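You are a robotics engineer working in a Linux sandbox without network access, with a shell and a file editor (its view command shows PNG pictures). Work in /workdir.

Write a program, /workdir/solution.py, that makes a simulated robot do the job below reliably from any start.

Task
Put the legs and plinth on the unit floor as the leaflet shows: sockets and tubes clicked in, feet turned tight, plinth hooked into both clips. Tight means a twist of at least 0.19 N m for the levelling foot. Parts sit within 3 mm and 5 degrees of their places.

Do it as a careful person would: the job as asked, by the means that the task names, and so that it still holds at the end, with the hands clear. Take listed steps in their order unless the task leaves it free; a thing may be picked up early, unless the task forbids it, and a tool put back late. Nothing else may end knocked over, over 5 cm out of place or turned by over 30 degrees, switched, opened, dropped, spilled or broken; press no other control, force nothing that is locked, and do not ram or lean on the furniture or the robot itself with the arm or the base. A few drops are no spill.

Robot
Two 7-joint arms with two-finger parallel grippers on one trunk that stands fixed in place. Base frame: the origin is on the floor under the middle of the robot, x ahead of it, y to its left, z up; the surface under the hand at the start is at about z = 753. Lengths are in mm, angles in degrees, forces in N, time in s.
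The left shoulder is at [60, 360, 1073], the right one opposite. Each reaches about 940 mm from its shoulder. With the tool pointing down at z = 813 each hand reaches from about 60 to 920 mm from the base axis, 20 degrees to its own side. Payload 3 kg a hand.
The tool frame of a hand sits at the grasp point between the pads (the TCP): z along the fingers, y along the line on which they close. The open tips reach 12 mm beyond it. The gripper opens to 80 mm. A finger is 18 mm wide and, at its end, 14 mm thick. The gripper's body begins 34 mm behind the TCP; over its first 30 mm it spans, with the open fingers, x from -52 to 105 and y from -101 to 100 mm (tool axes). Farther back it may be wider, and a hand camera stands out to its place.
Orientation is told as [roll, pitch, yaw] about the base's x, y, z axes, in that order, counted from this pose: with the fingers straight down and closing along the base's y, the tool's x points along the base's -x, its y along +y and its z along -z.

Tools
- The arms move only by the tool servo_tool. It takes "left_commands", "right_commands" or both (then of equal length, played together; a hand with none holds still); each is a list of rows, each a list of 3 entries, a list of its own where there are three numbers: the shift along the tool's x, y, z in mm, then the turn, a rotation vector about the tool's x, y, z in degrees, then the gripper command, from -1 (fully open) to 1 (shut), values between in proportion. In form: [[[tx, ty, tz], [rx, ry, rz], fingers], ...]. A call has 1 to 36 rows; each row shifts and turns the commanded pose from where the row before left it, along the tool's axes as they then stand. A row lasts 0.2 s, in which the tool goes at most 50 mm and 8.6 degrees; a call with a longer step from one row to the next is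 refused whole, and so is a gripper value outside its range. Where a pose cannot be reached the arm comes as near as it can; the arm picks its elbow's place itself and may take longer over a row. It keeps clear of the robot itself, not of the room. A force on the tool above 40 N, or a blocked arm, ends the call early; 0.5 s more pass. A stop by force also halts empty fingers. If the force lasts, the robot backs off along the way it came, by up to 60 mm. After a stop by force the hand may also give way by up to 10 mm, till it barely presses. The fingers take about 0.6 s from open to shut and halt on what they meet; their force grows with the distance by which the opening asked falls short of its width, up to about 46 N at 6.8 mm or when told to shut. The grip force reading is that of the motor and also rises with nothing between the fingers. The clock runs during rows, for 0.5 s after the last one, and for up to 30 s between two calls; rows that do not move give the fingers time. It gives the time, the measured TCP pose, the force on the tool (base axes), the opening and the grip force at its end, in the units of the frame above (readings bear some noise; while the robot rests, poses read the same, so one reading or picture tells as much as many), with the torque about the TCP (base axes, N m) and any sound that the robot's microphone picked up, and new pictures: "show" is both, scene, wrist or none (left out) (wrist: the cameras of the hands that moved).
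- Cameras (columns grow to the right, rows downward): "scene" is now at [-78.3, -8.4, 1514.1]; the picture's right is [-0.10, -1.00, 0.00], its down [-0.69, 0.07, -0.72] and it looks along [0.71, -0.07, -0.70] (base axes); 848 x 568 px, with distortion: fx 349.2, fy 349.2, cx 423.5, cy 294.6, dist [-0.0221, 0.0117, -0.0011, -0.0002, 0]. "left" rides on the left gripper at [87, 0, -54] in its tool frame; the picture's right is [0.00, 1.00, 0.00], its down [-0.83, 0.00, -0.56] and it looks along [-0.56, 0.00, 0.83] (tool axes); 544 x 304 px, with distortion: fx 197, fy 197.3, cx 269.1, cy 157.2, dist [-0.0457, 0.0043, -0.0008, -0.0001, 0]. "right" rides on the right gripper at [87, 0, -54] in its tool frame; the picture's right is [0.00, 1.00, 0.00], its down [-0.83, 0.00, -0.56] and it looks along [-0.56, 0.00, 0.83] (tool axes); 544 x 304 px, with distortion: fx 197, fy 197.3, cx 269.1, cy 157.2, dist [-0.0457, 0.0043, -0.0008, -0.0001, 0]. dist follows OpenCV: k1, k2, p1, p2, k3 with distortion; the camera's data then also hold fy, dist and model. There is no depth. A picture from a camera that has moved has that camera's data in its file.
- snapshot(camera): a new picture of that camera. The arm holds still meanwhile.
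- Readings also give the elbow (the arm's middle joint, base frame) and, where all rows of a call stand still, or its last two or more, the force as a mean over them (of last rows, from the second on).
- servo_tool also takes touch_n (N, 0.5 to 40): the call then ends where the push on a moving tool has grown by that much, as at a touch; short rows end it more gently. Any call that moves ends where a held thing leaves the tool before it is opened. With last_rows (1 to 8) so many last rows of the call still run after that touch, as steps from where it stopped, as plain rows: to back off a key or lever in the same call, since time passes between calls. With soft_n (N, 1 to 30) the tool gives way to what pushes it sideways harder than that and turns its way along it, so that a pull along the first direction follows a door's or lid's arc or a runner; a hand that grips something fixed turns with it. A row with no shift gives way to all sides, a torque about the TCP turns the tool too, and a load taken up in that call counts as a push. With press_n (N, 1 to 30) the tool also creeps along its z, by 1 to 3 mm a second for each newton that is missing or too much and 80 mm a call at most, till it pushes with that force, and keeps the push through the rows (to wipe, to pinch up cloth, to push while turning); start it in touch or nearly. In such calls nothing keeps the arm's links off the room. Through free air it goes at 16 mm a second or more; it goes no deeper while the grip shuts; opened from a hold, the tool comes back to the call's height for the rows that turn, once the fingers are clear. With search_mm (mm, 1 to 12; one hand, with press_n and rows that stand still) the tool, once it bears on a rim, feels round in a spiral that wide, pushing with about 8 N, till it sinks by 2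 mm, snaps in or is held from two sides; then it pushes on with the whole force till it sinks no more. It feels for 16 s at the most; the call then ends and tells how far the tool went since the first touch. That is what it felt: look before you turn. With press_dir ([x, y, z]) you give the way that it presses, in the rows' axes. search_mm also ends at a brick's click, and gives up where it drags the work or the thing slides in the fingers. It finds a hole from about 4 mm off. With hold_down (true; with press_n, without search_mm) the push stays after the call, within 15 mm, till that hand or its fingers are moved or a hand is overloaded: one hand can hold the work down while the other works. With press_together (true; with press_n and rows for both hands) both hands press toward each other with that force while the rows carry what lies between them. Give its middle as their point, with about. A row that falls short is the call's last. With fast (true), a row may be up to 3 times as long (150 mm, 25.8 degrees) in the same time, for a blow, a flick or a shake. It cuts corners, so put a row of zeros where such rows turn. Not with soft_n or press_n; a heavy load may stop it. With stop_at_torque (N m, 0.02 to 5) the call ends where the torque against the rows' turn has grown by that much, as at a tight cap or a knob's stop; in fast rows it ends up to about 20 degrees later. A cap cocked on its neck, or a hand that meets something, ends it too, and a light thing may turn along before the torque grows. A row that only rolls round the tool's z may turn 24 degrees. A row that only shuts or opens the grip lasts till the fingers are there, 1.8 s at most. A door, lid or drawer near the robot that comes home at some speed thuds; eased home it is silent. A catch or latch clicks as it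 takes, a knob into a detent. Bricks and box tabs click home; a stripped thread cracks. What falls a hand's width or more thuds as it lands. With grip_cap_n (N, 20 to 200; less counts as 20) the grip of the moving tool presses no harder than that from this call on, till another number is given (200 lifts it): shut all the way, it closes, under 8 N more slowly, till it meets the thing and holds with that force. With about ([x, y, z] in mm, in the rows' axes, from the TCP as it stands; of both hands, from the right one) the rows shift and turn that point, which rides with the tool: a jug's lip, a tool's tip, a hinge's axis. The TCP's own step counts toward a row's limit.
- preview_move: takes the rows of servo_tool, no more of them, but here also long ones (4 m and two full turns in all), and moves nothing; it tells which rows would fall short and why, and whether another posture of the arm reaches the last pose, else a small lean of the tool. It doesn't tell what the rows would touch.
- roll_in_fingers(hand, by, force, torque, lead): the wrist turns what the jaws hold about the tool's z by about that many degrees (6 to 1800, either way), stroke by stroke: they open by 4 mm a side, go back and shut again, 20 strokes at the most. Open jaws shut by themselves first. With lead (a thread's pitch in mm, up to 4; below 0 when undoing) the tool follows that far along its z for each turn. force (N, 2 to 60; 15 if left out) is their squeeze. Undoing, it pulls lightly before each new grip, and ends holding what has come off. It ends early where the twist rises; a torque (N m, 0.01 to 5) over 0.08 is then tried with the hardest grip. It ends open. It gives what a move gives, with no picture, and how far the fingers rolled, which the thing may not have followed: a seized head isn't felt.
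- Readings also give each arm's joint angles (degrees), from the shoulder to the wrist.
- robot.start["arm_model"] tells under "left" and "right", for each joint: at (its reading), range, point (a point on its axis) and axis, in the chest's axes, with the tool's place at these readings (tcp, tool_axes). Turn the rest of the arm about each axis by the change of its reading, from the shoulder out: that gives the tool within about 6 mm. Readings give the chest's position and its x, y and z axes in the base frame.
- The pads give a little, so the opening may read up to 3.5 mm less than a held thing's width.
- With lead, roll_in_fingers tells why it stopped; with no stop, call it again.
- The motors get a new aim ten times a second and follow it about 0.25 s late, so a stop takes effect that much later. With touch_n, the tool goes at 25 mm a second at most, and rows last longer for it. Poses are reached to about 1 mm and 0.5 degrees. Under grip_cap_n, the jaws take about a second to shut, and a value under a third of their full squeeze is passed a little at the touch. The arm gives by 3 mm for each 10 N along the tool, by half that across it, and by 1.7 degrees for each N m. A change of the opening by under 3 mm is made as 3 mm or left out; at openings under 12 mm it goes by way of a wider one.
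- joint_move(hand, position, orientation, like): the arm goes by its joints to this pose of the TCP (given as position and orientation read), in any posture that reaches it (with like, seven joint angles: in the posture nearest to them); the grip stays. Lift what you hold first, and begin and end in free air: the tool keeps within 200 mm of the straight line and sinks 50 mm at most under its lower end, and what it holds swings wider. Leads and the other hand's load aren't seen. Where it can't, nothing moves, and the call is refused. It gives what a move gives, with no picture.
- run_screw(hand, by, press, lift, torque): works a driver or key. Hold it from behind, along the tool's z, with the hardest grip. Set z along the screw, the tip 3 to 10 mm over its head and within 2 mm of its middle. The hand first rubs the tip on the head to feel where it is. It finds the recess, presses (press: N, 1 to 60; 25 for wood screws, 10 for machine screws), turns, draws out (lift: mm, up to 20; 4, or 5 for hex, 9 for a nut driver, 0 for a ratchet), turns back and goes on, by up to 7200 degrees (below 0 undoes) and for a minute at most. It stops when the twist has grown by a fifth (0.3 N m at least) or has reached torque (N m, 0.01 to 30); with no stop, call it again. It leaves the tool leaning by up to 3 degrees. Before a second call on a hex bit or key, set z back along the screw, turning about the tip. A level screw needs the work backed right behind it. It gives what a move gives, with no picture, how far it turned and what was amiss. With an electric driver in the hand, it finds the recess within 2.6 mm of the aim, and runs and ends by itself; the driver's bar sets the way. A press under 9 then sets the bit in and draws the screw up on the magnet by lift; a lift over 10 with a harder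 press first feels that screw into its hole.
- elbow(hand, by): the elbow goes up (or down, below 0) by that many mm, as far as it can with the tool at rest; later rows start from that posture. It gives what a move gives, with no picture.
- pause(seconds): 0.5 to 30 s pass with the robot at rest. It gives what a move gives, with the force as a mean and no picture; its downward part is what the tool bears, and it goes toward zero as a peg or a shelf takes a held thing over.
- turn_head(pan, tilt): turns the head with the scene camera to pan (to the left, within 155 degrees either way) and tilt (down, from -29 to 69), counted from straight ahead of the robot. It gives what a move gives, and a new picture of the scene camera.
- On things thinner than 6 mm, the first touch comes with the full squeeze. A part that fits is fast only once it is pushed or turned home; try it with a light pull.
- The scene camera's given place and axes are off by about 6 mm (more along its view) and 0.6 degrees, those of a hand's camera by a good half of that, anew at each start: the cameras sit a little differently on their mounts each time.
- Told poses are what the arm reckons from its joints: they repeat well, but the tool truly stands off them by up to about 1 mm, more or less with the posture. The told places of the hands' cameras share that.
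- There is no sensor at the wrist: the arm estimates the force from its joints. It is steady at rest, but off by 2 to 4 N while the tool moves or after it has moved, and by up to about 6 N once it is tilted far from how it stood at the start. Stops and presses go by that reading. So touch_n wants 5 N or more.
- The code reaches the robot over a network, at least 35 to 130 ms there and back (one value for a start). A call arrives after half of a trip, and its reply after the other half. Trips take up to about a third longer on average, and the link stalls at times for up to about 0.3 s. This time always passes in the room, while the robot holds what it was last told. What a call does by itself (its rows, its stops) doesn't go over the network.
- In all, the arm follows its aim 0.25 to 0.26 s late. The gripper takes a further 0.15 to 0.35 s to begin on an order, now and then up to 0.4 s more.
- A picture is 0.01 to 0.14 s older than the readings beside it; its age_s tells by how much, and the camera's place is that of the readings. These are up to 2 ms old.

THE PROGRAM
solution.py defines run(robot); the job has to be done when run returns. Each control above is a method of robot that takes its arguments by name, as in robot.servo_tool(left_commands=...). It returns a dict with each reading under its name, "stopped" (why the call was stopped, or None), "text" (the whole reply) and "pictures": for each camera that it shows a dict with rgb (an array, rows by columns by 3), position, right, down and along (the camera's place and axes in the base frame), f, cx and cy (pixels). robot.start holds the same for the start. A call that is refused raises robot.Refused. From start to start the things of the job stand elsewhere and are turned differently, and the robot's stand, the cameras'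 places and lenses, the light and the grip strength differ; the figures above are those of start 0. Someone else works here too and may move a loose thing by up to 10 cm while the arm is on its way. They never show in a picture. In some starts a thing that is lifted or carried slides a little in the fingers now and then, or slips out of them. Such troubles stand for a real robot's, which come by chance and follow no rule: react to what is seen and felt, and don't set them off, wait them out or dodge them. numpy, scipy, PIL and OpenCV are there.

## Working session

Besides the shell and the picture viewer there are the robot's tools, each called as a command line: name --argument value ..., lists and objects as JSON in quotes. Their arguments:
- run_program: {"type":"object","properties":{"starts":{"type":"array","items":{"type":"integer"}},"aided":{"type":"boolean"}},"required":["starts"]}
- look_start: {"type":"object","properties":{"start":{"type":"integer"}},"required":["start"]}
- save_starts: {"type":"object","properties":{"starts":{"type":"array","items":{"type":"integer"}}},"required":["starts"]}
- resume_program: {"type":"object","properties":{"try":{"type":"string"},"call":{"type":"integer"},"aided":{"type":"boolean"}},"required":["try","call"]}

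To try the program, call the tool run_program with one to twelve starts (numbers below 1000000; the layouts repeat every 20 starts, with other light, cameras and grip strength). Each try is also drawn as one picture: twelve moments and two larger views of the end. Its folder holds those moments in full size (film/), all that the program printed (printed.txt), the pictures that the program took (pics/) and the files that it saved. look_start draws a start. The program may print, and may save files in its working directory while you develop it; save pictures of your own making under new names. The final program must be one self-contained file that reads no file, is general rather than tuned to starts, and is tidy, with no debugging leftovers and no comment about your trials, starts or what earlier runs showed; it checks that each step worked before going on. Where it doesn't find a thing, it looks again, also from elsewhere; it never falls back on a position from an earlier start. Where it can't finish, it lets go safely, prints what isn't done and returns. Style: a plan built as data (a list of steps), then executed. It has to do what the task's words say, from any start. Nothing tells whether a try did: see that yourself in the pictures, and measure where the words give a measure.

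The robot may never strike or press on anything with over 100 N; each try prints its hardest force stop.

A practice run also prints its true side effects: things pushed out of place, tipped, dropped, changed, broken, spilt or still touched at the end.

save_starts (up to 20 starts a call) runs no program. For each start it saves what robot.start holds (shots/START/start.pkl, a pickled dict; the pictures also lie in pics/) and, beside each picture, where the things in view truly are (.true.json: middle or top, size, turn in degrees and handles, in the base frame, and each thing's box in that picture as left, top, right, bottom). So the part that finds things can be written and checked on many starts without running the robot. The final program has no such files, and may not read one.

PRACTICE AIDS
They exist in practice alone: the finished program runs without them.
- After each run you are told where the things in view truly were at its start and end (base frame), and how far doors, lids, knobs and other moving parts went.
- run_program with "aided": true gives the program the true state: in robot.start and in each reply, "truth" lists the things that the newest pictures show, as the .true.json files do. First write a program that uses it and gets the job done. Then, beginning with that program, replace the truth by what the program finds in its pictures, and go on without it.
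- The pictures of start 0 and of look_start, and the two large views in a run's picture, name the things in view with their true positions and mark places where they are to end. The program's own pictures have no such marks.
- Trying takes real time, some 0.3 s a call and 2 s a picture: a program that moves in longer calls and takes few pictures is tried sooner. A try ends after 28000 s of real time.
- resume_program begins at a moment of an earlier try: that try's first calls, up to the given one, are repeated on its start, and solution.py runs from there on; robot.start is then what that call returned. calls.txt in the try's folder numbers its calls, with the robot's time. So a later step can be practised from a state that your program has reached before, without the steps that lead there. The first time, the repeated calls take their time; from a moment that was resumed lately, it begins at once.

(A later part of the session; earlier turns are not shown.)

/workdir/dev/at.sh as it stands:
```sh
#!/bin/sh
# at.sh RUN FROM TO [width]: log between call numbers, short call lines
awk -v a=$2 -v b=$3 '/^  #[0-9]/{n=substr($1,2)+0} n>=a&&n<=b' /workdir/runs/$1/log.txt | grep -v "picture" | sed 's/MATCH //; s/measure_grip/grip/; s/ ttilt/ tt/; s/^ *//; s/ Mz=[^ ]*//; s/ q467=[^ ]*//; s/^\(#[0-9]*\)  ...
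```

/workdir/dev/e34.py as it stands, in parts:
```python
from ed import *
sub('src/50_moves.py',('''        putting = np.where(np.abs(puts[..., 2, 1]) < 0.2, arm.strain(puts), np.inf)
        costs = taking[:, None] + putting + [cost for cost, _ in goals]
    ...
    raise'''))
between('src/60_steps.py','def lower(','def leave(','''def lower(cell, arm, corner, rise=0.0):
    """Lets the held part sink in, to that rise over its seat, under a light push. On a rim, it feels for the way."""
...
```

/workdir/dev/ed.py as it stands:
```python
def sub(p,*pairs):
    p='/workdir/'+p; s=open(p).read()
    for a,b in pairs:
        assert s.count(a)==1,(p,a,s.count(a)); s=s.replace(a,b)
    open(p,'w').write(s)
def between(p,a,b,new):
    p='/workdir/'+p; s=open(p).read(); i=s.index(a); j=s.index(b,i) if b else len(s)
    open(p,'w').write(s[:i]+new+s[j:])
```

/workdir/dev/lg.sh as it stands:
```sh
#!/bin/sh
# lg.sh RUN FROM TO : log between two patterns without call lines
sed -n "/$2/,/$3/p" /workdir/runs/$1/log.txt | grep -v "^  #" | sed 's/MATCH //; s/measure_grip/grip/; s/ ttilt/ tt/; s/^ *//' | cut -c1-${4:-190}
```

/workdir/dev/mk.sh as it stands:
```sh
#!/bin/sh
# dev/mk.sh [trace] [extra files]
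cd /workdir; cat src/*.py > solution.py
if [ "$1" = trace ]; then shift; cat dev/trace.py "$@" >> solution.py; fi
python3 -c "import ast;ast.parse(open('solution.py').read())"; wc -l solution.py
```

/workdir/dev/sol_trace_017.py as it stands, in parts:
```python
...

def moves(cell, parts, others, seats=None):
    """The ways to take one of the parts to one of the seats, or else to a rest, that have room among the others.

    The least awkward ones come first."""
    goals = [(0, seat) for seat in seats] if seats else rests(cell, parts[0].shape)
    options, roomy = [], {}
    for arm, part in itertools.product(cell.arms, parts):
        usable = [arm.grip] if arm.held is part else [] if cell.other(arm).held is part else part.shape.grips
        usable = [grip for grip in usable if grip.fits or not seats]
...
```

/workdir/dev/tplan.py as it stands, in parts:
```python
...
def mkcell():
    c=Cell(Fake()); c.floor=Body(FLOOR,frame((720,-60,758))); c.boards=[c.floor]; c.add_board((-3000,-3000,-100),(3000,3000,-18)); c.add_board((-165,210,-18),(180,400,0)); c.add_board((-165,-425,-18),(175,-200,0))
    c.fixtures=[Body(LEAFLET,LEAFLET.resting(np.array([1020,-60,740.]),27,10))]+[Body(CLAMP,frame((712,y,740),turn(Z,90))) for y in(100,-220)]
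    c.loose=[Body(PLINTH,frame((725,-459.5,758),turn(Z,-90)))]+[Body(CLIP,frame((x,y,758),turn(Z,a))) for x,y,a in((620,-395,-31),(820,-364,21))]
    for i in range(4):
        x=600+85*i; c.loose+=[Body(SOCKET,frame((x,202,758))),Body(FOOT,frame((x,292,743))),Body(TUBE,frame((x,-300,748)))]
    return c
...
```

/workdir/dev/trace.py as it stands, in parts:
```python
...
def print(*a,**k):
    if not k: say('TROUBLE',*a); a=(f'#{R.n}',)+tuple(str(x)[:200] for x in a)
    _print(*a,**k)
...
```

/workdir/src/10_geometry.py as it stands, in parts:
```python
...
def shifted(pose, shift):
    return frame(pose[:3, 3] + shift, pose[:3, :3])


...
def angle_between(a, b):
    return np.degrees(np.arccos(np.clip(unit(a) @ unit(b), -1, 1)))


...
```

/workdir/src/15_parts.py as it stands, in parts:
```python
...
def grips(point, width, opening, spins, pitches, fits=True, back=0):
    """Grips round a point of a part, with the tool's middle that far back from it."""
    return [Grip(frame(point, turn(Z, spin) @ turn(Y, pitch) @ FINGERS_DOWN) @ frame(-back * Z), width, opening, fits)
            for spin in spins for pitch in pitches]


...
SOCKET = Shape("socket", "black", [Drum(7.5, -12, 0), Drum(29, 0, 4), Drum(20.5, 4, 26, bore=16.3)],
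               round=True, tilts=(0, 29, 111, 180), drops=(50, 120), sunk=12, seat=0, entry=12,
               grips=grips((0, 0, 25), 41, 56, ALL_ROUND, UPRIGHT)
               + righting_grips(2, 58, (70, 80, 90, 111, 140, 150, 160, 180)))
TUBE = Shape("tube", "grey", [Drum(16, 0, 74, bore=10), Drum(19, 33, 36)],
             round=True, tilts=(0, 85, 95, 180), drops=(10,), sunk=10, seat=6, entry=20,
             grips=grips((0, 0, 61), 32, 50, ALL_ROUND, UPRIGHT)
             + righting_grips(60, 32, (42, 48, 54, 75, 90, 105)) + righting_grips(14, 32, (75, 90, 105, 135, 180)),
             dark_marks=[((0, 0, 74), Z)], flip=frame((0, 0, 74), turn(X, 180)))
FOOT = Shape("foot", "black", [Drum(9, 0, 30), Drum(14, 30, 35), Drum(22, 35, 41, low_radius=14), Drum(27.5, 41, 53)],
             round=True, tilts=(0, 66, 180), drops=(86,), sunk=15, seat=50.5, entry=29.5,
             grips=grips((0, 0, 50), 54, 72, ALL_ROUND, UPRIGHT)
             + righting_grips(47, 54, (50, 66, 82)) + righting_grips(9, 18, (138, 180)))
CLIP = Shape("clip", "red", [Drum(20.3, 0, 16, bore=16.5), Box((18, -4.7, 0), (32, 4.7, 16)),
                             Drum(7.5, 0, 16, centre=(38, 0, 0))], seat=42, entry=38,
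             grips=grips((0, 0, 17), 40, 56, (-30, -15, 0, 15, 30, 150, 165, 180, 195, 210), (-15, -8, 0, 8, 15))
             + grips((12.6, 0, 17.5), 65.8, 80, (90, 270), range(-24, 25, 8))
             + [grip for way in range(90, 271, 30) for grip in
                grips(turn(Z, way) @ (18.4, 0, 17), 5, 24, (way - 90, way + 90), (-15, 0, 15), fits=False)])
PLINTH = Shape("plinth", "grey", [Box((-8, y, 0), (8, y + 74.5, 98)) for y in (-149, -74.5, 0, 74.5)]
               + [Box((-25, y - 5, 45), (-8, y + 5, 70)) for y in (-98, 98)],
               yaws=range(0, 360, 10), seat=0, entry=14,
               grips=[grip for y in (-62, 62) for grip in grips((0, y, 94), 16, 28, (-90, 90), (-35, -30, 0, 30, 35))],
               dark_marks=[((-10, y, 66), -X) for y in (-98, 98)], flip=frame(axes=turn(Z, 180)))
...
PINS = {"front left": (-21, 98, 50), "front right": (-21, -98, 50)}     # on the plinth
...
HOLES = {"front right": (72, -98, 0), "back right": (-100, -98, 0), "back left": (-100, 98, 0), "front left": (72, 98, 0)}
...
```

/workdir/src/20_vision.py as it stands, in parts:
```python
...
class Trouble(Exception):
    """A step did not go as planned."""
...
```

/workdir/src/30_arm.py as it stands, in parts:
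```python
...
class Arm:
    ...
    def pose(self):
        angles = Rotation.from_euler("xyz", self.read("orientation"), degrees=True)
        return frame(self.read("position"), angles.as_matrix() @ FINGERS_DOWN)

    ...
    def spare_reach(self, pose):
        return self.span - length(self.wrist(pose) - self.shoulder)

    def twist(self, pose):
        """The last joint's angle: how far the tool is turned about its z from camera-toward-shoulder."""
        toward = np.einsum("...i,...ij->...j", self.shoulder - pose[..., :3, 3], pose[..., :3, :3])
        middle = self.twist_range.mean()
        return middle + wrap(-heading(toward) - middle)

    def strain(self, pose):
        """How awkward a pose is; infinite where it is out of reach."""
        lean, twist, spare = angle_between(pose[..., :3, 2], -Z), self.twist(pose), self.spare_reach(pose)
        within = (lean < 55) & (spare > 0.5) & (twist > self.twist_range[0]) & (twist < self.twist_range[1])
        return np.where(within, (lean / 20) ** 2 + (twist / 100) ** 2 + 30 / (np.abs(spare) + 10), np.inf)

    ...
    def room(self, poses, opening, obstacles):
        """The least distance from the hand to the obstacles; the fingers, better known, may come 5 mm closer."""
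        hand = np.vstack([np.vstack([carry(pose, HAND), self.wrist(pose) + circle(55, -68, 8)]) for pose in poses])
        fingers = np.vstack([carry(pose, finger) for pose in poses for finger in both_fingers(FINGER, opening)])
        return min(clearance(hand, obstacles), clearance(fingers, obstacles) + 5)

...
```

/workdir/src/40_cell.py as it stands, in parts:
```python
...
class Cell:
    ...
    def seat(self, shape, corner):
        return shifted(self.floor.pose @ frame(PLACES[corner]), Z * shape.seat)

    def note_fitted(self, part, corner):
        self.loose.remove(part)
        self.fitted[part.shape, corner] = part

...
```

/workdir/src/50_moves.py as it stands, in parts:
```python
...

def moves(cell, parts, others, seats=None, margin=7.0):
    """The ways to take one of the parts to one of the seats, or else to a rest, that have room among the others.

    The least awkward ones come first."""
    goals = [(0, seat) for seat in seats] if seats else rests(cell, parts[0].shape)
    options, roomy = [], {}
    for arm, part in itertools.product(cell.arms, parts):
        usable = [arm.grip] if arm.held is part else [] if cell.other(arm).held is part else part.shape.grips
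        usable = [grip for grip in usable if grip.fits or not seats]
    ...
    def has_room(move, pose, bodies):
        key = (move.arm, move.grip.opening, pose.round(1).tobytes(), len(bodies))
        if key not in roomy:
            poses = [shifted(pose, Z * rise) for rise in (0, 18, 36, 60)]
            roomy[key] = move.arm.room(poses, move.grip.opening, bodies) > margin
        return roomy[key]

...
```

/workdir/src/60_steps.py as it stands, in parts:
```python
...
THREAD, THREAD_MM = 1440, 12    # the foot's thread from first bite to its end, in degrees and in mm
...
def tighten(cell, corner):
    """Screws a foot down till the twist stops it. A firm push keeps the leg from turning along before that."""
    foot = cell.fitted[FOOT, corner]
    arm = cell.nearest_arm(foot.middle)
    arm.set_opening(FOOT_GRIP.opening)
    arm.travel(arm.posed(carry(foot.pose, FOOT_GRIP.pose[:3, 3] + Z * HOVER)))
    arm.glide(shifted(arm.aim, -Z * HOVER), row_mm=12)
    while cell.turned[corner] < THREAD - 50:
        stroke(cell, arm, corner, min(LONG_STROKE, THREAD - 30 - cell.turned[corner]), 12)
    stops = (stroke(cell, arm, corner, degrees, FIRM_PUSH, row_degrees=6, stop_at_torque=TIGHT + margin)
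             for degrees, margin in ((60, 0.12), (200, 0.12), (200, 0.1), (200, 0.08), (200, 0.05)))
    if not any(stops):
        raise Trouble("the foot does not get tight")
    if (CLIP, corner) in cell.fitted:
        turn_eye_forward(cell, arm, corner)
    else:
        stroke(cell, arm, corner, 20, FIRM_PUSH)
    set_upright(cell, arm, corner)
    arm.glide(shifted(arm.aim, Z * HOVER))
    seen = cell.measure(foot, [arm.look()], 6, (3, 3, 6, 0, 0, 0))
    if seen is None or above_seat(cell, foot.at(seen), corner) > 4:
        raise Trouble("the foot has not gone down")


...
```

```bash
cd /workdir/dev && cat > tpl.py <<'EOF'
from tplan import *
c=mkcell()
for s in [SOCKET,TUBE,CLIP,FOOT]:
    for corner in (PINS if s is CLIP else HOLES):
        p=[p for p in c.loose if p.shape is s][-1]; p.pose=c.seat(s,corner); c.note_fitted(p,corner)
P=c.loose[0]; seat=c.seat(PLINTH,'front'); others=[b for b in c.boards+c.things if b is not P]
for arm in c.arms:
  for y in (-70,-62,-50,50,62,70):
    for z in (94,):
      for g in grips((0,y,z),16,28,(-90,90),(-40,-35,-30,-25,-20,20,25,30,35,40)):
        a,b=P.pose@g.pose,seat@g.pose
        if np.isfinite(arm.strain(a)) and arm.spare_reach(b)>-3 and abs(arm.twist(b))<150:
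            rm=lambda p,B:arm.room([shifted(p,Z*r) for r in(0,18,36,60)],28,B)
            print(arm.name,y,z,round(angle_between(g.pose[:3,2],-Z)),'tw',round(float(arm.twist(a))),round(float(arm.twist(b))),'spare',round(float(arm.spare_reach(b)),1),'room self',round(rm(a,[P]),1),'pick',round(rm(a,others),1),'put',round(rm(b,others),1))
EOF
python3 tpl.py
```

```text
right -70 94 20 tw -192 100 spare -0.1 room self 11.0 pick 30.0 put 8.1
right -70 94 25 tw -193 98 spare 2.6 room self 11.0 pick 30.0 put 6.7
right -70 94 30 tw -194 96 spare 4.7 room self 10.7 pick 30.0 put 5.2
right -70 94 40 tw -18 -88 spare 7.4 room self 9.2 pick 30.0 put 2.4
right -70 94 35 tw -15 -86 spare 6.3 room self 11.0 pick 30.0 put 3.7
right -70 94 30 tw -14 -84 spare 4.7 room self 11.0 pick 30.0 put 5.2
right -70 94 25 tw -13 -82 spare 2.6 room self 11.0 pick 30.0 put 6.7
right -70 94 20 tw -12 -80 spare -0.1 room self 11.0 pick 30.0 put 8.1
right -62 94 20 tw -191 101 spare -1.8 room self 11.0 pick 30.0 put 9.6
right -62 94 25 tw -192 99 spare 1.1 room self 11.0 pick 30.0 put 8.3
right -62 94 30 tw -194 97 spare 3.4 room self 10.7 pick 30.0 put 7.2
right -62 94 40 tw -17 -87 spare 6.3 room self 6.4 pick 30.0 put 3.7
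right -62 94 35 tw -15 -85 spare 5.1 room self 7.2 pick 30.0 put 6.7
right -62 94 30 tw -14 -83 spare 3.4 room self 7.3 pick 30.0 put 7.2
right -62 94 25 tw -12 -81 spare 1.1 room self 10.0 pick 30.0 put 8.3
right -62 94 20 tw -11 -79 spare -1.8 room self 11.0 pick 30.0 put 9.6
right -50 94 25 tw -192 100 spare -1.3 room self 11.0 pick 30.0 put 12.9
right -50 94 30 tw -193 98 spare 1.2 room self 10.7 pick 30.0 put 9.9
right -50 94 35 tw -195 96 spare 3.1 room self 4.7 pick 30.0 put 6.9
right -50 94 40 tw -17 -86 spare 4.5 room self -5.6 pick 30.0 put 3.7
right -50 94 35 tw -15 -84 spare 3.1 room self -4.8 pick 30.0 put 6.9
right -50 94 30 tw -13 -82 spare 1.2 room self -0.7 pick 30.0 put 9.9
right -50 94 25 tw -12 -80 spare -1.3 room self 7.5 pick 30.0 put 12.9
```

```bash
cd /workdir/dev && python3 - <<'EOF'
from ed import *
sub('src/50_moves.py',("def moves(cell, parts, others, seats=None, margin=7.0):","def moves(cell, parts, others, seats=None):"),("bodies) > margin","bodies) > 6.5"))
sub('src/60_steps.py',('''        raise Trouble("the foot does not get tight")
''','''        raise Trouble("the foot does not get tight")
    cell.turned[corner] = max(cell.turned[corner], THREAD)
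'''))
EOF
cd ..; dev/mk.sh trace
```

```text
1508 solution.py
```

run_program --starts '[2,5,6,7,8,9,10,11]' --aided true

```text
start 2: the program ran to its end; ended at 2338 s after 1367 calls; force stops 0; side effects: none; picture: runs/020_start2/film.png
truly, at the start (base frame, mm): plinth clip middle [649.0, -372.0, 766.0], turned -87.0 degrees; plinth clip middle [784.0, -380.0, 766.0], turned -89.0 degrees; plinth board middle [725.0, -451.0, 807.0], turned -180.0 degrees; leg socket middle [600.0, 202.0, 765.0], turned -90.0 degrees; leg tube middle [600.0, -300.0, 785.0], turned -90.0 degrees; levelling foot middle [600.0, 292.0, 769.0], turned -90.0 degrees; leg socket middle [685.0, 202.0, 765.0], turned -90.0 degrees; leg tube middle [685.0, -300.0, 785.0], turned -90.0 degrees; levelling foot middle [685.0, 292.0, 769.0], turned -90.0 degrees; leg socket middle [770.0, 202.0, 765.0], turned -90.0 degrees; leg tube middle [770.0, -300.0, 785.0], turned -90.0 degrees; levelling foot middle [770.0, 292.0, 769.0], turned -90.0 degrees; leg socket middle [855.0, 202.0, 765.0], turned -90.0 degrees; leg tube middle [855.0, -300.0, 785.0], turned -90.0 degrees; levelling foot middle [855.0, 292.0, 769.0], turned -90.0 degrees
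truly, at the end (base frame, mm): plinth clip middle [804.0, 39.0, 809.0], turned -90.0 degrees; plinth clip middle [804.0, -157.0, 809.0], turned -89.0 degrees; plinth board middle [706.0, -61.0, 807.0], turned -105.0 degrees; leg socket middle [792.0, -158.0, 765.0], turned -137.0 degrees; leg tube middle [792.0, -157.0, 802.0], turned -107.0 degrees; levelling foot middle [792.0, -157.0, 835.0], turned -141.0 degrees; leg socket middle [620.0, -158.0, 765.0], turned -129.0 degrees; leg tube middle [620.0, -158.0, 801.0], turned -84.0 degrees; levelling foot middle [620.0, -158.0, 835.0], turned -143.0 degrees; leg socket middle [620.0, 38.0, 765.0], turned -127.0 degrees; leg tube middle [620.0, 39.0, 802.0], turned -87.0 degrees; levelling foot middle [619.0, 39.0, 835.0], turned -142.0 degrees; leg socket middle [792.0, 38.0, 765.0], turned -113.0 degrees; leg tube middle [791.0, 38.0, 802.0], turned -78.0 degrees; levelling foot middle [791.0, 38.0, 835.0], turned -128.0 degrees
#757 Trying to hook the plinth into both clips: no grip on the plinth suits its place.
#852 Trying to hook the plinth into both clips: the plinth slipped out of the right hand.
#1008 Trying to hook the plinth into both clips: no grip on the plinth suits its place.
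#1068 Trying to hook the plinth into both clips: the plinth slipped out of the right hand.
#1211 Trying to hook the plinth into both clips: cannot find a plinth.
#1366 Trying to hook the plinth into both clips: no grip on the plinth suits its place.
#1367 Not done: hook the plinth into both clips.

start 5: the program ran to its end; ended at 547 s after 268 calls; force stops 2, the hardest at 49 N; side effects: none; picture: runs/020_start5/film.png
truly, at the start (base frame, mm): plinth clip middle [643.0, -395.0, 766.0], turned -90.0 degrees; plinth clip middle [765.0, -395.0, 766.0], turned -83.0 degrees; plinth board middle [725.0, -451.0, 807.0], turned -180.0 degrees; leg socket middle [600.0, 202.0, 765.0], turned -90.0 degrees; leg tube middle [600.0, -300.0, 785.0], turned -90.0 degrees; levelling foot middle [600.0, 292.0, 769.0], turned -90.0 degrees; leg socket middle [685.0, 202.0, 765.0], turned -90.0 degrees; leg tube middle [685.0, -300.0, 785.0], turned -90.0 degrees; levelling foot middle [685.0, 292.0, 769.0], turned -90.0 degrees; leg socket middle [770.0, 202.0, 765.0], turned -90.0 degrees; leg tube middle [770.0, -300.0, 785.0], turned -90.0 degrees; levelling foot middle [770.0, 292.0, 769.0], turned -90.0 degrees; leg socket middle [855.0, 202.0, 765.0], turned -90.0 degrees; leg tube middle [855.0, -300.0, 785.0], turned -90.0 degrees; levelling foot middle [855.0, 292.0, 769.0], turned -90.0 degrees
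truly, at the end (base frame, mm): plinth clip middle [643.0, -395.0, 766.0], turned -90.0 degrees; plinth clip middle [803.0, 43.0, 809.0], turned -70.0 degrees; plinth board middle [725.0, -451.0, 807.0], turned -180.0 degrees; leg socket middle [792.0, -158.0, 765.0], turned -124.0 degrees; leg tube middle [792.0, -158.0, 801.0], turned -80.0 degrees; levelling foot middle [600.0, 292.0, 769.0], turned -90.0 degrees; leg socket middle [620.0, -158.0, 766.0], turned -122.0 degrees; leg tube middle [621.0, -158.0, 802.0], turned -88.0 degrees; levelling foot middle [685.0, 292.0, 769.0], turned -90.0 degrees; leg socket middle [620.0, 38.0, 766.0], turned -108.0 degrees; leg tube middle [621.0, 38.0, 802.0], turned -73.0 degrees; levelling foot middle [770.0, 292.0, 769.0], turned -90.0 degrees; leg socket middle [792.0, 38.0, 765.0], turned -90.0 degrees; leg tube middle [792.0, 38.0, 802.0], turned -58.0 degrees; levelling foot middle [855.0, 292.0, 769.0], turned -90.0 degrees
#118 Trying to click in the back left socket: the socket did not click in.
#260 Trying to slip a clip onto the front right tube: there is no way to take a clip to its place.
#263 Trying to slip a clip onto the front right tube: there is no way to take a clip to its place.
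#265 Trying to slip a clip onto the front right tube: there is no way to take a clip to its place.
#266 Trying to slip a clip onto the front right tube: there is no way to take a clip to its place.
#266 Trying to slip a clip onto the front right tube: there is no way to take a clip to its place.
#266 Trying to slip a clip onto the front right tube: there is no way to take a clip to its place.
#268 Not done: slip a clip onto the front right tube; set the front right foot into its tube; turn the front right foot tight; set the back right foot into its tube; turn the back right foot tight; set the

start 6: the program ran to its end; ended at 1236 s after 711 calls; force stops 0; side effects: none; picture: runs/020_start6/film.png
truly, at the start (base frame, mm): plinth clip middle [691.0, -381.0, 766.0], turned -87.0 degrees; plinth clip middle [781.0, -381.0, 766.0], turned -90.0 degrees; plinth board middle [725.0, -451.0, 807.0], turned -180.0 degrees; leg socket middle [600.0, 202.0, 765.0], turned -90.0 degrees; leg tube middle [600.0, -300.0, 785.0], turned -90.0 degrees; levelling foot middle [600.0, 292.0, 769.0], turned -90.0 degrees; leg socket middle [685.0, 202.0, 765.0], turned -90.0 degrees; leg tube middle [685.0, -300.0, 785.0], turned -90.0 degrees; levelling foot middle [685.0, 292.0, 769.0], turned -90.0 degrees; leg socket middle [770.0, 202.0, 765.0], turned -90.0 degrees; leg tube middle [770.0, -300.0, 785.0], turned -90.0 degrees; levelling foot middle [770.0, 292.0, 769.0], turned -90.0 degrees; leg socket middle [855.0, 202.0, 765.0], turned -90.0 degrees; leg tube middle [855.0, -300.0, 785.0], turned -90.0 degrees; levelling foot middle [855.0, 292.0, 769.0], turned -90.0 degrees
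truly, at the end (base frame, mm): plinth clip middle [805.0, 38.0, 808.0], turned -90.0 degrees; plinth clip middle [805.0, -158.0, 808.0], turned -89.0 degrees; plinth board middle [843.0, -60.0, 807.0], turned -90.0 degrees; leg socket middle [792.0, -158.0, 765.0], turned -140.0 degrees; leg tube middle [792.0, -158.0, 801.0], turned -110.0 degrees; levelling foot middle [792.0, -158.0, 835.0], turned -139.0 degrees; leg socket middle [620.0, -158.0, 765.0], turned -127.0 degrees; leg tube middle [620.0, -159.0, 802.0], turned -89.0 degrees; levelling foot middle [620.0, -159.0, 835.0], turned -135.0 degrees; leg socket middle [620.0, 38.0, 765.0], turned -103.0 degrees; leg tube middle [620.0, 38.0, 802.0], turned -96.0 degrees; levelling foot middle [620.0, 37.0, 835.0], turned -127.0 degrees; leg socket middle [792.0, 38.0, 765.0], turned -128.0 degrees; leg tube middle [792.0, 38.0, 801.0], turned -80.0 degrees; levelling foot middle [792.0, 38.0, 835.0], turned -127.0 degrees
#115 Trying to click in the back left socket: the socket slipped out of the left hand.
#711 Done: sockets and tubes clicked in, feet tight, plinth hooked into both clips.

start 7: the program ran to its end; ended at 475 s after 253 calls; force stops 0; side effects: none; picture: runs/020_start7/film.png
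truly, at the start (base frame, mm): plinth clip middle [682.0, -389.0, 766.0], turned -98.0 degrees; plinth clip middle [804.0, -376.0, 766.0], turned -87.0 degrees; plinth board middle [725.0, -451.0, 807.0], turned -180.0 degrees; leg socket middle [600.0, 202.0, 765.0], turned -90.0 degrees; leg tube middle [600.0, -300.0, 785.0], turned -90.0 degrees; levelling foot middle [600.0, 292.0, 769.0], turned -90.0 degrees; leg socket middle [685.0, 202.0, 765.0], turned -90.0 degrees; leg tube middle [685.0, -300.0, 785.0], turned -90.0 degrees; levelling foot middle [685.0, 292.0, 769.0], turned -90.0 degrees; leg socket middle [770.0, 202.0, 765.0], turned -90.0 degrees; leg tube middle [770.0, -300.0, 785.0], turned -90.0 degrees; levelling foot middle [770.0, 292.0, 769.0], turned -90.0 degrees; leg socket middle [855.0, 202.0, 765.0], turned -90.0 degrees; leg tube middle [855.0, -300.0, 785.0], turned -90.0 degrees; levelling foot middle [855.0, 292.0, 769.0], turned -90.0 degrees
truly, at the end (base frame, mm): plinth clip middle [682.0, -389.0, 766.0], turned -98.0 degrees; plinth clip middle [804.0, 43.0, 808.0], turned -73.0 degrees; plinth board middle [725.0, -451.0, 807.0], turned -180.0 degrees; leg socket middle [792.0, -158.0, 765.0], turned -118.0 degrees; leg tube middle [792.0, -158.0, 801.0], turned -74.0 degrees; levelling foot middle [600.0, 292.0, 769.0], turned -90.0 degrees; leg socket middle [620.0, -158.0, 765.0], turned -118.0 degrees; leg tube middle [620.0, -158.0, 802.0], turned -74.0 degrees; levelling foot middle [685.0, 292.0, 769.0], turned -90.0 degrees; leg socket middle [620.0, 38.0, 765.0], turned -107.0 degrees; leg tube middle [620.0, 38.0, 801.0], turned -63.0 degrees; levelling foot middle [770.0, 292.0, 769.0], turned -90.0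 degrees; leg socket middle [792.0, 38.0, 765.0], turned -92.0 degrees; leg tube middle [792.0, 39.0, 802.0], turned -55.0 degrees; levelling foot middle [855.0, 292.0, 769.0], turned -90.0 degrees
#246 Trying to slip a clip onto the front right tube: there is no way to take a clip to its place.
#249 Trying to slip a clip onto the front right tube: there is no way to take a clip to its place.
#251 Trying to slip a clip onto the front right tube: there is no way to take a clip to its place.
#252 Trying to slip a clip onto the front right tube: there is no way to take a clip to its place.
#252 Trying to slip a clip onto the front right tube: there is no way to take a clip to its place.
#252 Trying to slip a clip onto the front right tube: there is no way to take a clip to its place.
#253 Not done: slip a clip onto the front right tube; set the front right foot into its tube; turn the front right foot tight; set the back right foot into its tube; turn the back right foot tight; set the

start 8: the program ran to its end; ended at 375 s after 169 calls; force stops 7, the hardest at 48 N; side effects: none; picture: runs/020_start8/film.png
truly, at the start (base frame, mm): plinth clip middle [617.0, -390.0, 766.0], turned -95.0 degrees; plinth clip middle [726.0, -379.0, 766.0], turned -89.0 degrees; plinth board middle [725.0, -451.0, 807.0], turned -180.0 degrees; leg socket middle [600.0, 202.0, 765.0], turned -90.0 degrees; leg tube middle [600.0, -300.0, 785.0], turned -90.0 degrees; levelling foot middle [600.0, 292.0, 769.0], turned -90.0 degrees; leg socket middle [685.0, 202.0, 765.0], turned -90.0 degrees; leg tube middle [685.0, -300.0, 785.0], turned -90.0 degrees; levelling foot middle [685.0, 292.0, 769.0], turned -90.0 degrees; leg socket middle [770.0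, 202.0, 765.0], turned -90.0 degrees; leg tube middle [770.0, -300.0, 785.0], turned -90.0 degrees; levelling foot middle [770.0, 292.0, 769.0], turned -90.0 degrees; leg socket middle [855.0, 202.0, 765.0], turned -90.0 degrees; leg tube middle [855.0, -300.0, 785.0], turned -90.0 degrees; levelling foot middle [855.0, 292.0, 769.0], turned -90.0 degrees; leaflet middle [1039.0, -74.0, 873.0], turned -83.0 degrees
truly, at the end (base frame, mm): plinth clip middle [617.0, -390.0, 766.0], turned -95.0 degrees; plinth clip middle [726.0, -379.0, 766.0], turned -89.0 degrees; plinth board middle [725.0, -451.0, 807.0], turned -180.0 degrees; leg socket middle [792.0, -158.0, 766.0], turned -120.0 degrees; leg tube middle [600.0, -300.0, 785.0], turned -90.0 degrees; levelling foot middle [600.0, 292.0, 769.0], turned -90.0 degrees; leg socket middle [707.0, -60.0, 777.0], turned -106.0 degrees; leg tube middle [685.0, -300.0, 785.0], turned -90.0 degrees; levelling foot middle [685.0, 292.0, 769.0], turned -90.0 degrees; leg socket middle [770.0, 202.0, 765.0], turned -90.0 degrees; leg tube middle [770.0, -300.0, 785.0], turned -90.0 degrees; levelling foot middle [770.0, 292.0, 769.0], turned -90.0 degrees; leg socket middle [855.0, 202.0, 765.0], turned -90.0 degrees; leg tube middle [855.0, -300.0, 785.0], turned -90.0 degrees; levelling foot middle [855.0, 292.0, 769.0], turned -90.0 degrees
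#107 Trying to click in the back right socket: the socket did not click in.
#118 Trying to click in the back right socket: the socket did not click in.
#130 Trying to click in the back right socket: the socket did not click in.
#141 Trying to click in the back right socket: the socket did not click in.
#151 Trying to click in the back right socket: the socket did not click in.
#161 Trying to click in the back right socket: the socket did not click in.
#169 Not done: click in the back right socket; click in the back left socket; click in the front left socket; click in the front right tube; click in the back right tube; click in the back left tube; click

start 9: the program ran to its end; ended at 613 s after 318 calls; force stops 1, the hardest at 47 N; side effects: none; picture: runs/020_start9/film.png
truly, at the start (base frame, mm): plinth clip middle [688.0, -394.0, 766.0], turned -98.0 degrees; plinth clip middle [832.0, -372.0, 766.0], turned -80.0 degrees; plinth board middle [725.0, -451.0, 807.0], turned -180.0 degrees; leg socket middle [600.0, 202.0, 765.0], turned -90.0 degrees; leg tube middle [600.0, -300.0, 785.0], turned -90.0 degrees; levelling foot middle [600.0, 292.0, 769.0], turned -90.0 degrees; leg socket middle [685.0, 202.0, 765.0], turned -90.0 degrees; leg tube middle [685.0, -300.0, 785.0], turned -90.0 degrees; levelling foot middle [685.0, 292.0, 769.0], turned -90.0 degrees; leg socket middle [770.0, 202.0, 765.0], turned -90.0 degrees; leg tube middle [770.0, -300.0, 785.0], turned -90.0 degrees; levelling foot middle [770.0, 292.0, 769.0], turned -90.0 degrees; leg socket middle [855.0, 202.0, 765.0], turned -90.0 degrees; leg tube middle [855.0, -300.0, 785.0], turned -90.0 degrees; levelling foot middle [855.0, 292.0, 769.0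], turned -90.0 degrees
truly, at the end (base frame, mm): plinth clip middle [688.0, -394.0, 766.0], turned -98.0 degrees; plinth clip middle [806.0, 44.0, 809.0], turned -71.0 degrees; plinth board middle [725.0, -451.0, 807.0], turned -180.0 degrees; leg socket middle [792.0, -158.0, 765.0], turned -119.0 degrees; leg tube middle [792.0, -158.0, 801.0], turned -77.0 degrees; levelling foot middle [600.0, 292.0, 769.0], turned -90.0 degrees; leg socket middle [620.0, -158.0, 766.0], turned -121.0 degrees; leg tube middle [621.0, -157.0, 802.0], turned -89.0 degrees; levelling foot middle [685.0, 292.0, 769.0], turned -90.0 degrees; leg socket middle [620.0, 38.0, 765.0], turned -109.0 degrees; leg tube middle [620.0, 38.0, 801.0], turned -74.0 degrees; levelling foot middle [770.0, 292.0, 769.0], turned -90.0 degrees; leg socket middle [793.0, 38.0, 766.0], turned -88.0 degrees; leg tube middle [794.0, 39.0, 802.0], turned -64.0 degrees; levelling foot middle [855.0, 292.0, 769.0], turned -90.0 degrees
#114 Trying to click in the back left socket: the socket slipped out of the left hand.
#148 Trying to click in the back left socket: the socket did not click in.
#219 Trying to click in the back left tube: the tube slipped out of the right hand.
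#310 Trying to slip a clip onto the front right tube: there is no way to take a clip to its place.
#313 Trying to slip a clip onto the front right tube: there is no way to take a clip to its place.
#315 Trying to slip a clip onto the front right tube: there is no way to take a clip to its place.
#316 Trying to slip a clip onto the front right tube: there is no way to take a clip to its place.
#316 Trying to slip a clip onto the front right tube: there is no way to take a clip to its place.
#316 Trying to slip a clip onto the front right tube: there is no way to take a clip to its place.
#318 Not done: slip a clip onto the front right tube; set the front right foot into its tube; turn the front right foot tight; set the back right foot into its tube; turn the back right foot tight; set the

start 10: the program ran to its end; ended at 487 s after 262 calls; force stops 2, the hardest at 45 N; side effects: none; picture: runs/020_start10/film.png
truly, at the start (base frame, mm): plinth clip middle [650.0, -379.0, 766.0], turned -98.0 degrees; plinth clip middle [793.0, -395.0, 766.0], turned -93.0 degrees; plinth board middle [725.0, -451.0, 807.0], turned -180.0 degrees; leg socket middle [600.0, 202.0, 765.0], turned -90.0 degrees; leg tube middle [600.0, -300.0, 785.0], turned -90.0 degrees; levelling foot middle [600.0, 292.0, 769.0], turned -90.0 degrees; leg socket middle [685.0, 202.0, 765.0], turned -90.0 degrees; leg tube middle [685.0, -300.0, 785.0], turned -90.0 degrees; levelling foot middle [685.0, 292.0, 769.0], turned -90.0 degrees; leg socket middle [770.0, 202.0, 765.0], turned -90.0 degrees; leg tube middle [770.0, -300.0, 785.0], turned -90.0 degrees; levelling foot middle [770.0, 292.0, 769.0], turned -90.0 degrees; leg socket middle [855.0, 202.0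, 765.0], turned -90.0 degrees; leg tube middle [855.0, -300.0, 785.0], turned -90.0 degrees; levelling foot middle [855.0, 292.0, 769.0], turned -90.0 degrees
truly, at the end (base frame, mm): plinth clip middle [650.0, -379.0, 766.0], turned -98.0 degrees; plinth clip middle [803.0, 42.0, 808.0], turned -71.0 degrees; plinth board middle [725.0, -451.0, 807.0], turned -180.0 degrees; leg socket middle [792.0, -158.0, 765.0], turned -123.0 degrees; leg tube middle [792.0, -158.0, 802.0], turned -81.0 degrees; levelling foot middle [600.0, 292.0, 769.0], turned -90.0 degrees; leg socket middle [620.0, -158.0, 766.0], turned -120.0 degrees; leg tube middle [621.0, -159.0, 802.0], turned -83.0 degrees; levelling foot middle [685.0, 292.0, 769.0], turned -90.0 degrees; leg socket middle [620.0, 38.0, 766.0], turned -106.0 degrees; leg tube middle [621.0, 38.0, 802.0], turned -71.0 degrees; levelling foot middle [770.0, 292.0, 769.0], turned -90.0 degrees; leg socket middle [792.0, 38.0, 765.0], turned -91.0 degrees; leg tube middle [792.0, 38.0, 801.0], turned -68.0 degrees; levelling foot middle [855.0, 292.0, 769.0], turned -90.0 degrees
#101 Trying to click in the back right socket: the socket did not click in.
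#255 Trying to slip a clip onto the front right tube: there is no way to take a clip to its place.
#258 Trying to slip a clip onto the front right tube: there is no way to take a clip to its place.
#260 Trying to slip a clip onto the front right tube: there is no way to take a clip to its place.
#261 Trying to slip a clip onto the front right tube: there is no way to take a clip to its place.
#261 Trying to slip a clip onto the front right tube: there is no way to take a clip to its place.
#261 Trying to slip a clip onto the front right tube: there is no way to take a clip to its place.
#262 Not done: slip a clip onto the front right tube; set the front right foot into its tube; turn the front right foot tight; set the back right foot into its tube; turn the back right foot tight; set the

start 11: the program ran to its end; ended at 1262 s after 709 calls; force stops 0; side effects: none; picture: runs/020_start11/film.png
truly, at the start (base frame, mm): plinth clip middle [654.0, -388.0, 766.0], turned -79.0 degrees; plinth clip middle [772.0, -385.0, 766.0], turned -101.0 degrees; plinth board middle [725.0, -451.0, 807.0], turned -180.0 degrees; leg socket middle [600.0, 202.0, 765.0], turned -90.0 degrees; leg tube middle [600.0, -300.0, 785.0], turned -90.0 degrees; levelling foot middle [600.0, 292.0, 769.0], turned -90.0 degrees; leg socket middle [685.0, 202.0, 765.0], turned -90.0 degrees; leg tube middle [685.0, -300.0, 785.0], turned -90.0 degrees; levelling foot middle [685.0, 292.0, 769.0], turned -90.0 degrees; leg socket middle [770.0, 202.0, 765.0], turned -90.0 degrees; leg tube middle [770.0, -300.0, 785.0], turned -90.0 degrees; levelling foot middle [770.0, 292.0, 769.0], turned -90.0 degrees; leg socket middle [855.0, 202.0, 765.0], turned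 -90.0 degrees; leg tube middle [855.0, -300.0, 785.0], turned -90.0 degrees; levelling foot middle [855.0, 292.0, 769.0], turned -90.0 degrees
truly, at the end (base frame, mm): plinth clip middle [805.0, -158.0, 809.0], turned -88.0 degrees; plinth clip middle [806.0, 38.0, 808.0], turned -89.0 degrees; plinth board middle [843.0, -59.0, 807.0], turned -90.0 degrees; leg socket middle [792.0, -158.0, 765.0], turned -127.0 degrees; leg tube middle [792.0, -158.0, 801.0], turned -98.0 degrees; levelling foot middle [792.0, -159.0, 835.0], turned -129.0 degrees; leg socket middle [620.0, -158.0, 765.0], turned -133.0 degrees; leg tube middle [620.0, -158.0, 801.0], turned -91.0 degrees; levelling foot middle [620.0, -159.0, 835.0], turned -144.0 degrees; leg socket middle [620.0, 38.0, 765.0], turned -116.0 degrees; leg tube middle [620.0, 38.0, 801.0], turned -70.0 degrees; levelling foot middle [620.0, 39.0, 835.0], turned -122.0 degrees; leg socket middle [792.0, 38.0, 765.0], turned -126.0 degrees; leg tube middle [792.0, 38.0, 801.0], turned -81.0 degrees; levelling foot middle [792.0, 38.0, 835.0], turned -139.0 degrees
#185 Trying to click in the back left tube: the tube slipped out of the right hand.
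#709 Done: sockets and tubes clicked in, feet tight, plinth hooked into both clips.
```

```bash
cd /workdir; grep -h "LEVEL\|CAL" runs/020_start*/log.txt | paste - - | cut -c1-100; dev/at.sh 020_start8 92 119 190; echo; dev/lg.sh 020_start7 "STEP find the parts" "STEP click" | grep -i "clip\|plinth"; dev/lg.sh 020_start7 "STEP slip a clip onto the front left" "TROUBLE" 
```

```text
    LEVEL 758.5	    CAL [719.54, -60.8, 758.5] -0.09
    LEVEL 758.3	    CAL [719.93, -60.84, 758.3] -0.13
    LEVEL 758.5	    CAL [719.3, -59.13, 758.5] 0.04
    LEVEL 758.3	    CAL [720.01, -61.38, 758.3] -0.19
    LEVEL 758.7	    CAL [719.73, -61.42, 758.7] 0.11
    LEVEL 758.5	    CAL [720.5, -59.87, 758.5] 0.06
    LEVEL 758.3	    CAL [719.97, -60.3, 758.3] 0.17
    LEVEL 758.6	    CAL [720.48, -59.98, 758.6] 0.17
#93 l1  p=[419.9,600.0,1022.8] o=[0.1,-0.1,33.7] F=[2.5,-0.6,-0.3] op=56.0 
#94 l24  p=[686.4,202.9,818.8] o=[0.3,-0.2,-8.2] F=[1.4,2.1,0.2] op=56.0 
PRIOR take socket [685.9,201.7,765.3] tilt 0 yaw 6.8 ERR [0.9,-0.3,0.3] tt 0
measure socket [685.4,202.1,765.3] tilt 0 yaw 8.4 ERR [0.4,0.1,0.3] tt 0 q 0.83
#96 l5  p=[685.7,202.9,782.1] o=[0.3,-0.2,-6.7] F=[1.1,0.5,-1.0] op=56.0 
#97 l1  p=[686.0,202.4,782.5] o=[0.0,0.1,-6.6] F=[2.7,-2.7,-0.1] op=40.6 
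#98 l3  p=[685.9,203.6,818.6] o=[0.1,0.1,-6.6] F=[1.8,1.8,-1.6] op=40.6 
#99 l2  p=[685.8,201.5,819.4] o=[0.1,0.1,-6.6] F=[1.9,2.1,-1.9] op=40.6 
#100 l16  p=[621.9,-159.2,844.7] o=[-2.7,1.3,-44.8] F=[1.5,1.0,-0.6] op=40.6 
PRIOR grip socket [620.7,-159.1,827.5] tilt 3 yaw -29.8 ERR [-0.3,-0.1,-0.5] tt 4
grip socket [621.2,-159.5,826.6] tilt 4 yaw -29.6 ERR [0.2,-0.5,-1.4] tt 4 q 0.83
PRIOR offer hole [620.5,-158.6,765.2] tilt 3 yaw 0.2
measure hole [616.4,-155.1,765.2] tilt 3 yaw 0.2 q 0.72
#102 l4  p=[617.5,-154.8,805.3] o=[-2.6,0.2,-44.7] F=[0.3,-0.7,-0.5] op=40.6 
#103 l8 {P: 8} p=[618.7,-155.9,794.2] o=[-2.6,0.0,-44.7] F=[0.4,2.2,7.5] op=40.6 
#104 l8 {P: 30,soft_n: 3} p=[624.5,-161.4,788.7] o=[-2.9,-0.6,-44.6] F=[4.5,-2.0,28.8] op=40.3 
#105 l3 {P: 30,S: 3} p=[623.2,-161.2,784.9] o=[-0.1,-6.2,-44.3] F=[1.0,1.7,1.0] op=40.3 [went: [-1.3,0.2,-3.7],ST it sank and bears again,or is held from two sides; the commanded pose is now
#106 l8 {P: 30,soft_n: 3} p=[623.0,-160.8,783.8] o=[-0.1,-7.1,-44.4] F=[-0.9,3.5,30.0] op=40.3 
#107 l4 {touch_n: 40} p=[622.6,-160.7,783.1] o=[0.0,-7.1,-44.4] F=[2.1,-2.5,-8.8] op=40.3 [ST the force on the tool passed its limit at 46 N (the readings are from after the ]
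TROUBLE Trying to click in the back right socket: the socket did not click in.
#108 l5  p=[623.5,-160.9,828.5] o=[0.0,-7.1,-44.4] F=[2.1,0.7,-1.7] op=40.3 
#109 r1  p=[419.8,-600.0,1022.9] o=[0.0,0.1,-33.5] F=[-1.6,-0.9,0.1] op=72.0 
MOVE fit 0.0s (left,socket [625.3,-162.5,810.5] tilt 6 yaw -29.0 ERR [4.3,-3.5,-17.5] tt 4,[-1.0,0.0,25.0],pitch,1,twists,[2,3],spare,[63,39])
#111 l4  p=[621.9,-158.2,846.1] o=[-2.8,-0.1,-45.1] F=[0.9,0.9,-0.7] op=40.3 
PRIOR grip socket [621.5,-158.9,828.0] tilt 3 yaw -29.9 ERR [1.5,-2.9,-4.0] tt 13
grip socket [622.5,-159.7,828.6] tilt 10 yaw -30.2 ERR [2.5,-3.7,-3.4] tt 13 q 0.74
PRIOR offer hole [620.5,-158.6,765.2] tilt 3 yaw 0.2
measure hole [616.1,-155.1,765.2] tilt 3 yaw 0.2 q 0.73
#113 l4  p=[615.4,-151.9,805.7] o=[-3.1,-7.9,-44.5] F=[1.4,-0.4,0.0] op=40.3 
#114 l8 {P: 8} p=[615.9,-152.6,791.6] o=[-3.0,-8.2,-44.5] F=[0.8,1.0,7.2] op=40.3 
#115 l8 {P: 30,soft_n: 3} p=[616.4,-153.1,791.6] o=[-2.8,-8.8,-44.5] F=[-1.4,2.6,29.6] op=40.3 
#116 l3 {P: 30,S: 3} p=[613.3,-153.9,791.6] o=[-2.8,-7.9,-45.7] F=[0.3,-0.6,6.6] op=40.3 [went: [-3.0,-0.8,0.0]]
#117 l8 {P: 30,soft_n: 3} p=[614.3,-154.1,791.8] o=[-2.7,-8.5,-44.7] F=[0.5,0.3,28.7] op=40.3 
#118 l4 {touch_n: 40} p=[616.0,-153.6,791.7] o=[-2.5,-8.3,-44.7] F=[-1.5,1.7,3.5] op=40.3 [ST the force on the tool passed its limit at 47 N (the readings are from after the ]
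TROUBLE Trying to click in the back right socket: the socket did not click in.
#119 l5  p=[614.7,-154.5,835.4] o=[-2.6,-8.4,-44.7] F=[1.5,0.4,-2.5] op=40.3 

FIND ['plinth'] 1 2.7s
plinth [725.4, -450.6, 807.5] tilt 0 yaw -90.0 ERR [0.4, 0.4, 0.5] tt 0 tyaw -90.0 q 0.68 g 758
FIND ['plinth'] 0 1.1s
FIND ['clip'] 2 1.4s
clip [802.3, -375.7, 766.5] tilt 0 yaw 2.9 ERR [-1.7, 0.3, 0.5] tt 0 tyaw 3.0 q 0.73 g 758
clip [681.4, -388.1, 766.5] tilt 0 yaw -8.3 ERR [-0.6, 0.9, 0.5] tt 0 tyaw -8.0 q 0.69 g 758
FIND ['clip'] 0 0.1s
STEP slip a clip onto the front left tube # 208
MOVE rest [694. -63. 759.] 0 1.5s ('right', 'clip [802.3, -375.7, 766.5] tilt 0 yaw 2.9 ERR [-1.7, 0.3, 0.5] tt 0 tyaw 3.0', [13.0, 0.0, 18.0], 'pitch', 0, 'twists', [86, 100], 'spare', [59,
PRIOR take clip [802.3, -375.7, 766.5] tilt 0 yaw 2.9 ERR [-1.7, 0.3, 0.5] tt 0 tyaw 3.0
measure clip [802.7, -375.3, 766.5] tilt 0 yaw 3.5 ERR [-1.3, 0.7, 0.5] tt 0 tyaw 3.0 q 0.84
FIND ['clip'] 1 0.2s
clip [706.2, -60.2, 766.5] tilt 0 yaw 14.6 ERR [-0.8, 0.8, 0.5] tt 0 tyaw 15.0 q 0.83 g 758
MOVE fit 0.0s ('left', 'clip [706.2, -60.2, 766.5] tilt 0 yaw 14.6 ERR [-0.8, 0.8, 0.5] tt 0 tyaw 15.0', [0.0, 0.0, 17.0], 'pitch', 8, 'twists', [-35, -30], 'spare', [60, 22])
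PRIOR take clip [706.2, -60.2, 766.5] tilt 0 yaw 14.6 ERR [-0.8, 0.8, 0.5] tt 0 tyaw 15.0
measure clip [707.4, -60.6, 766.5] tilt 0 yaw 15.0 ERR [0.4, 0.4, 0.5] tt 0 tyaw 15.0 q 0.84
PRIOR grip clip [804.6, 43.5, 858.8] tilt 2 yaw 20.1 ERR [0.6, 0.5, 0.8] tt 2 tyaw 20.0
grip clip [805.3, 43.3, 857.9] tilt 2 yaw 20.8 ERR [1.3, 0.3, -0.1] tt 2 tyaw 20.0 q 0.72
PRIOR offer tube [792.3, 38.2, 797.6] tilt 0 yaw 30.8 ERR [0.3, 0.2, -3.4] tt 0
measure tube [793.3, 37.6, 797.6] tilt 0 yaw 30.8 ERR [1.3, -0.4, -3.4] tt 0 q 0.65
PRIOR leave clip [804.3, 42.2, 804.6] tilt 0 yaw 18.4 ERR [0.3, -0.8, -3.4] tt 1 tyaw 17.0
measure clip [805.8, 43.0, 806.9] tilt 0 yaw 17.9 ERR [1.8, 0.0, -1.1] tt 1 tyaw 17.0 q 0.77
STEP slip a clip onto the front right tube # 246
MOVE None 0.6s None
TROUBLE Trying to slip a clip onto the front right tube: there is no way to take a clip to its place.
```

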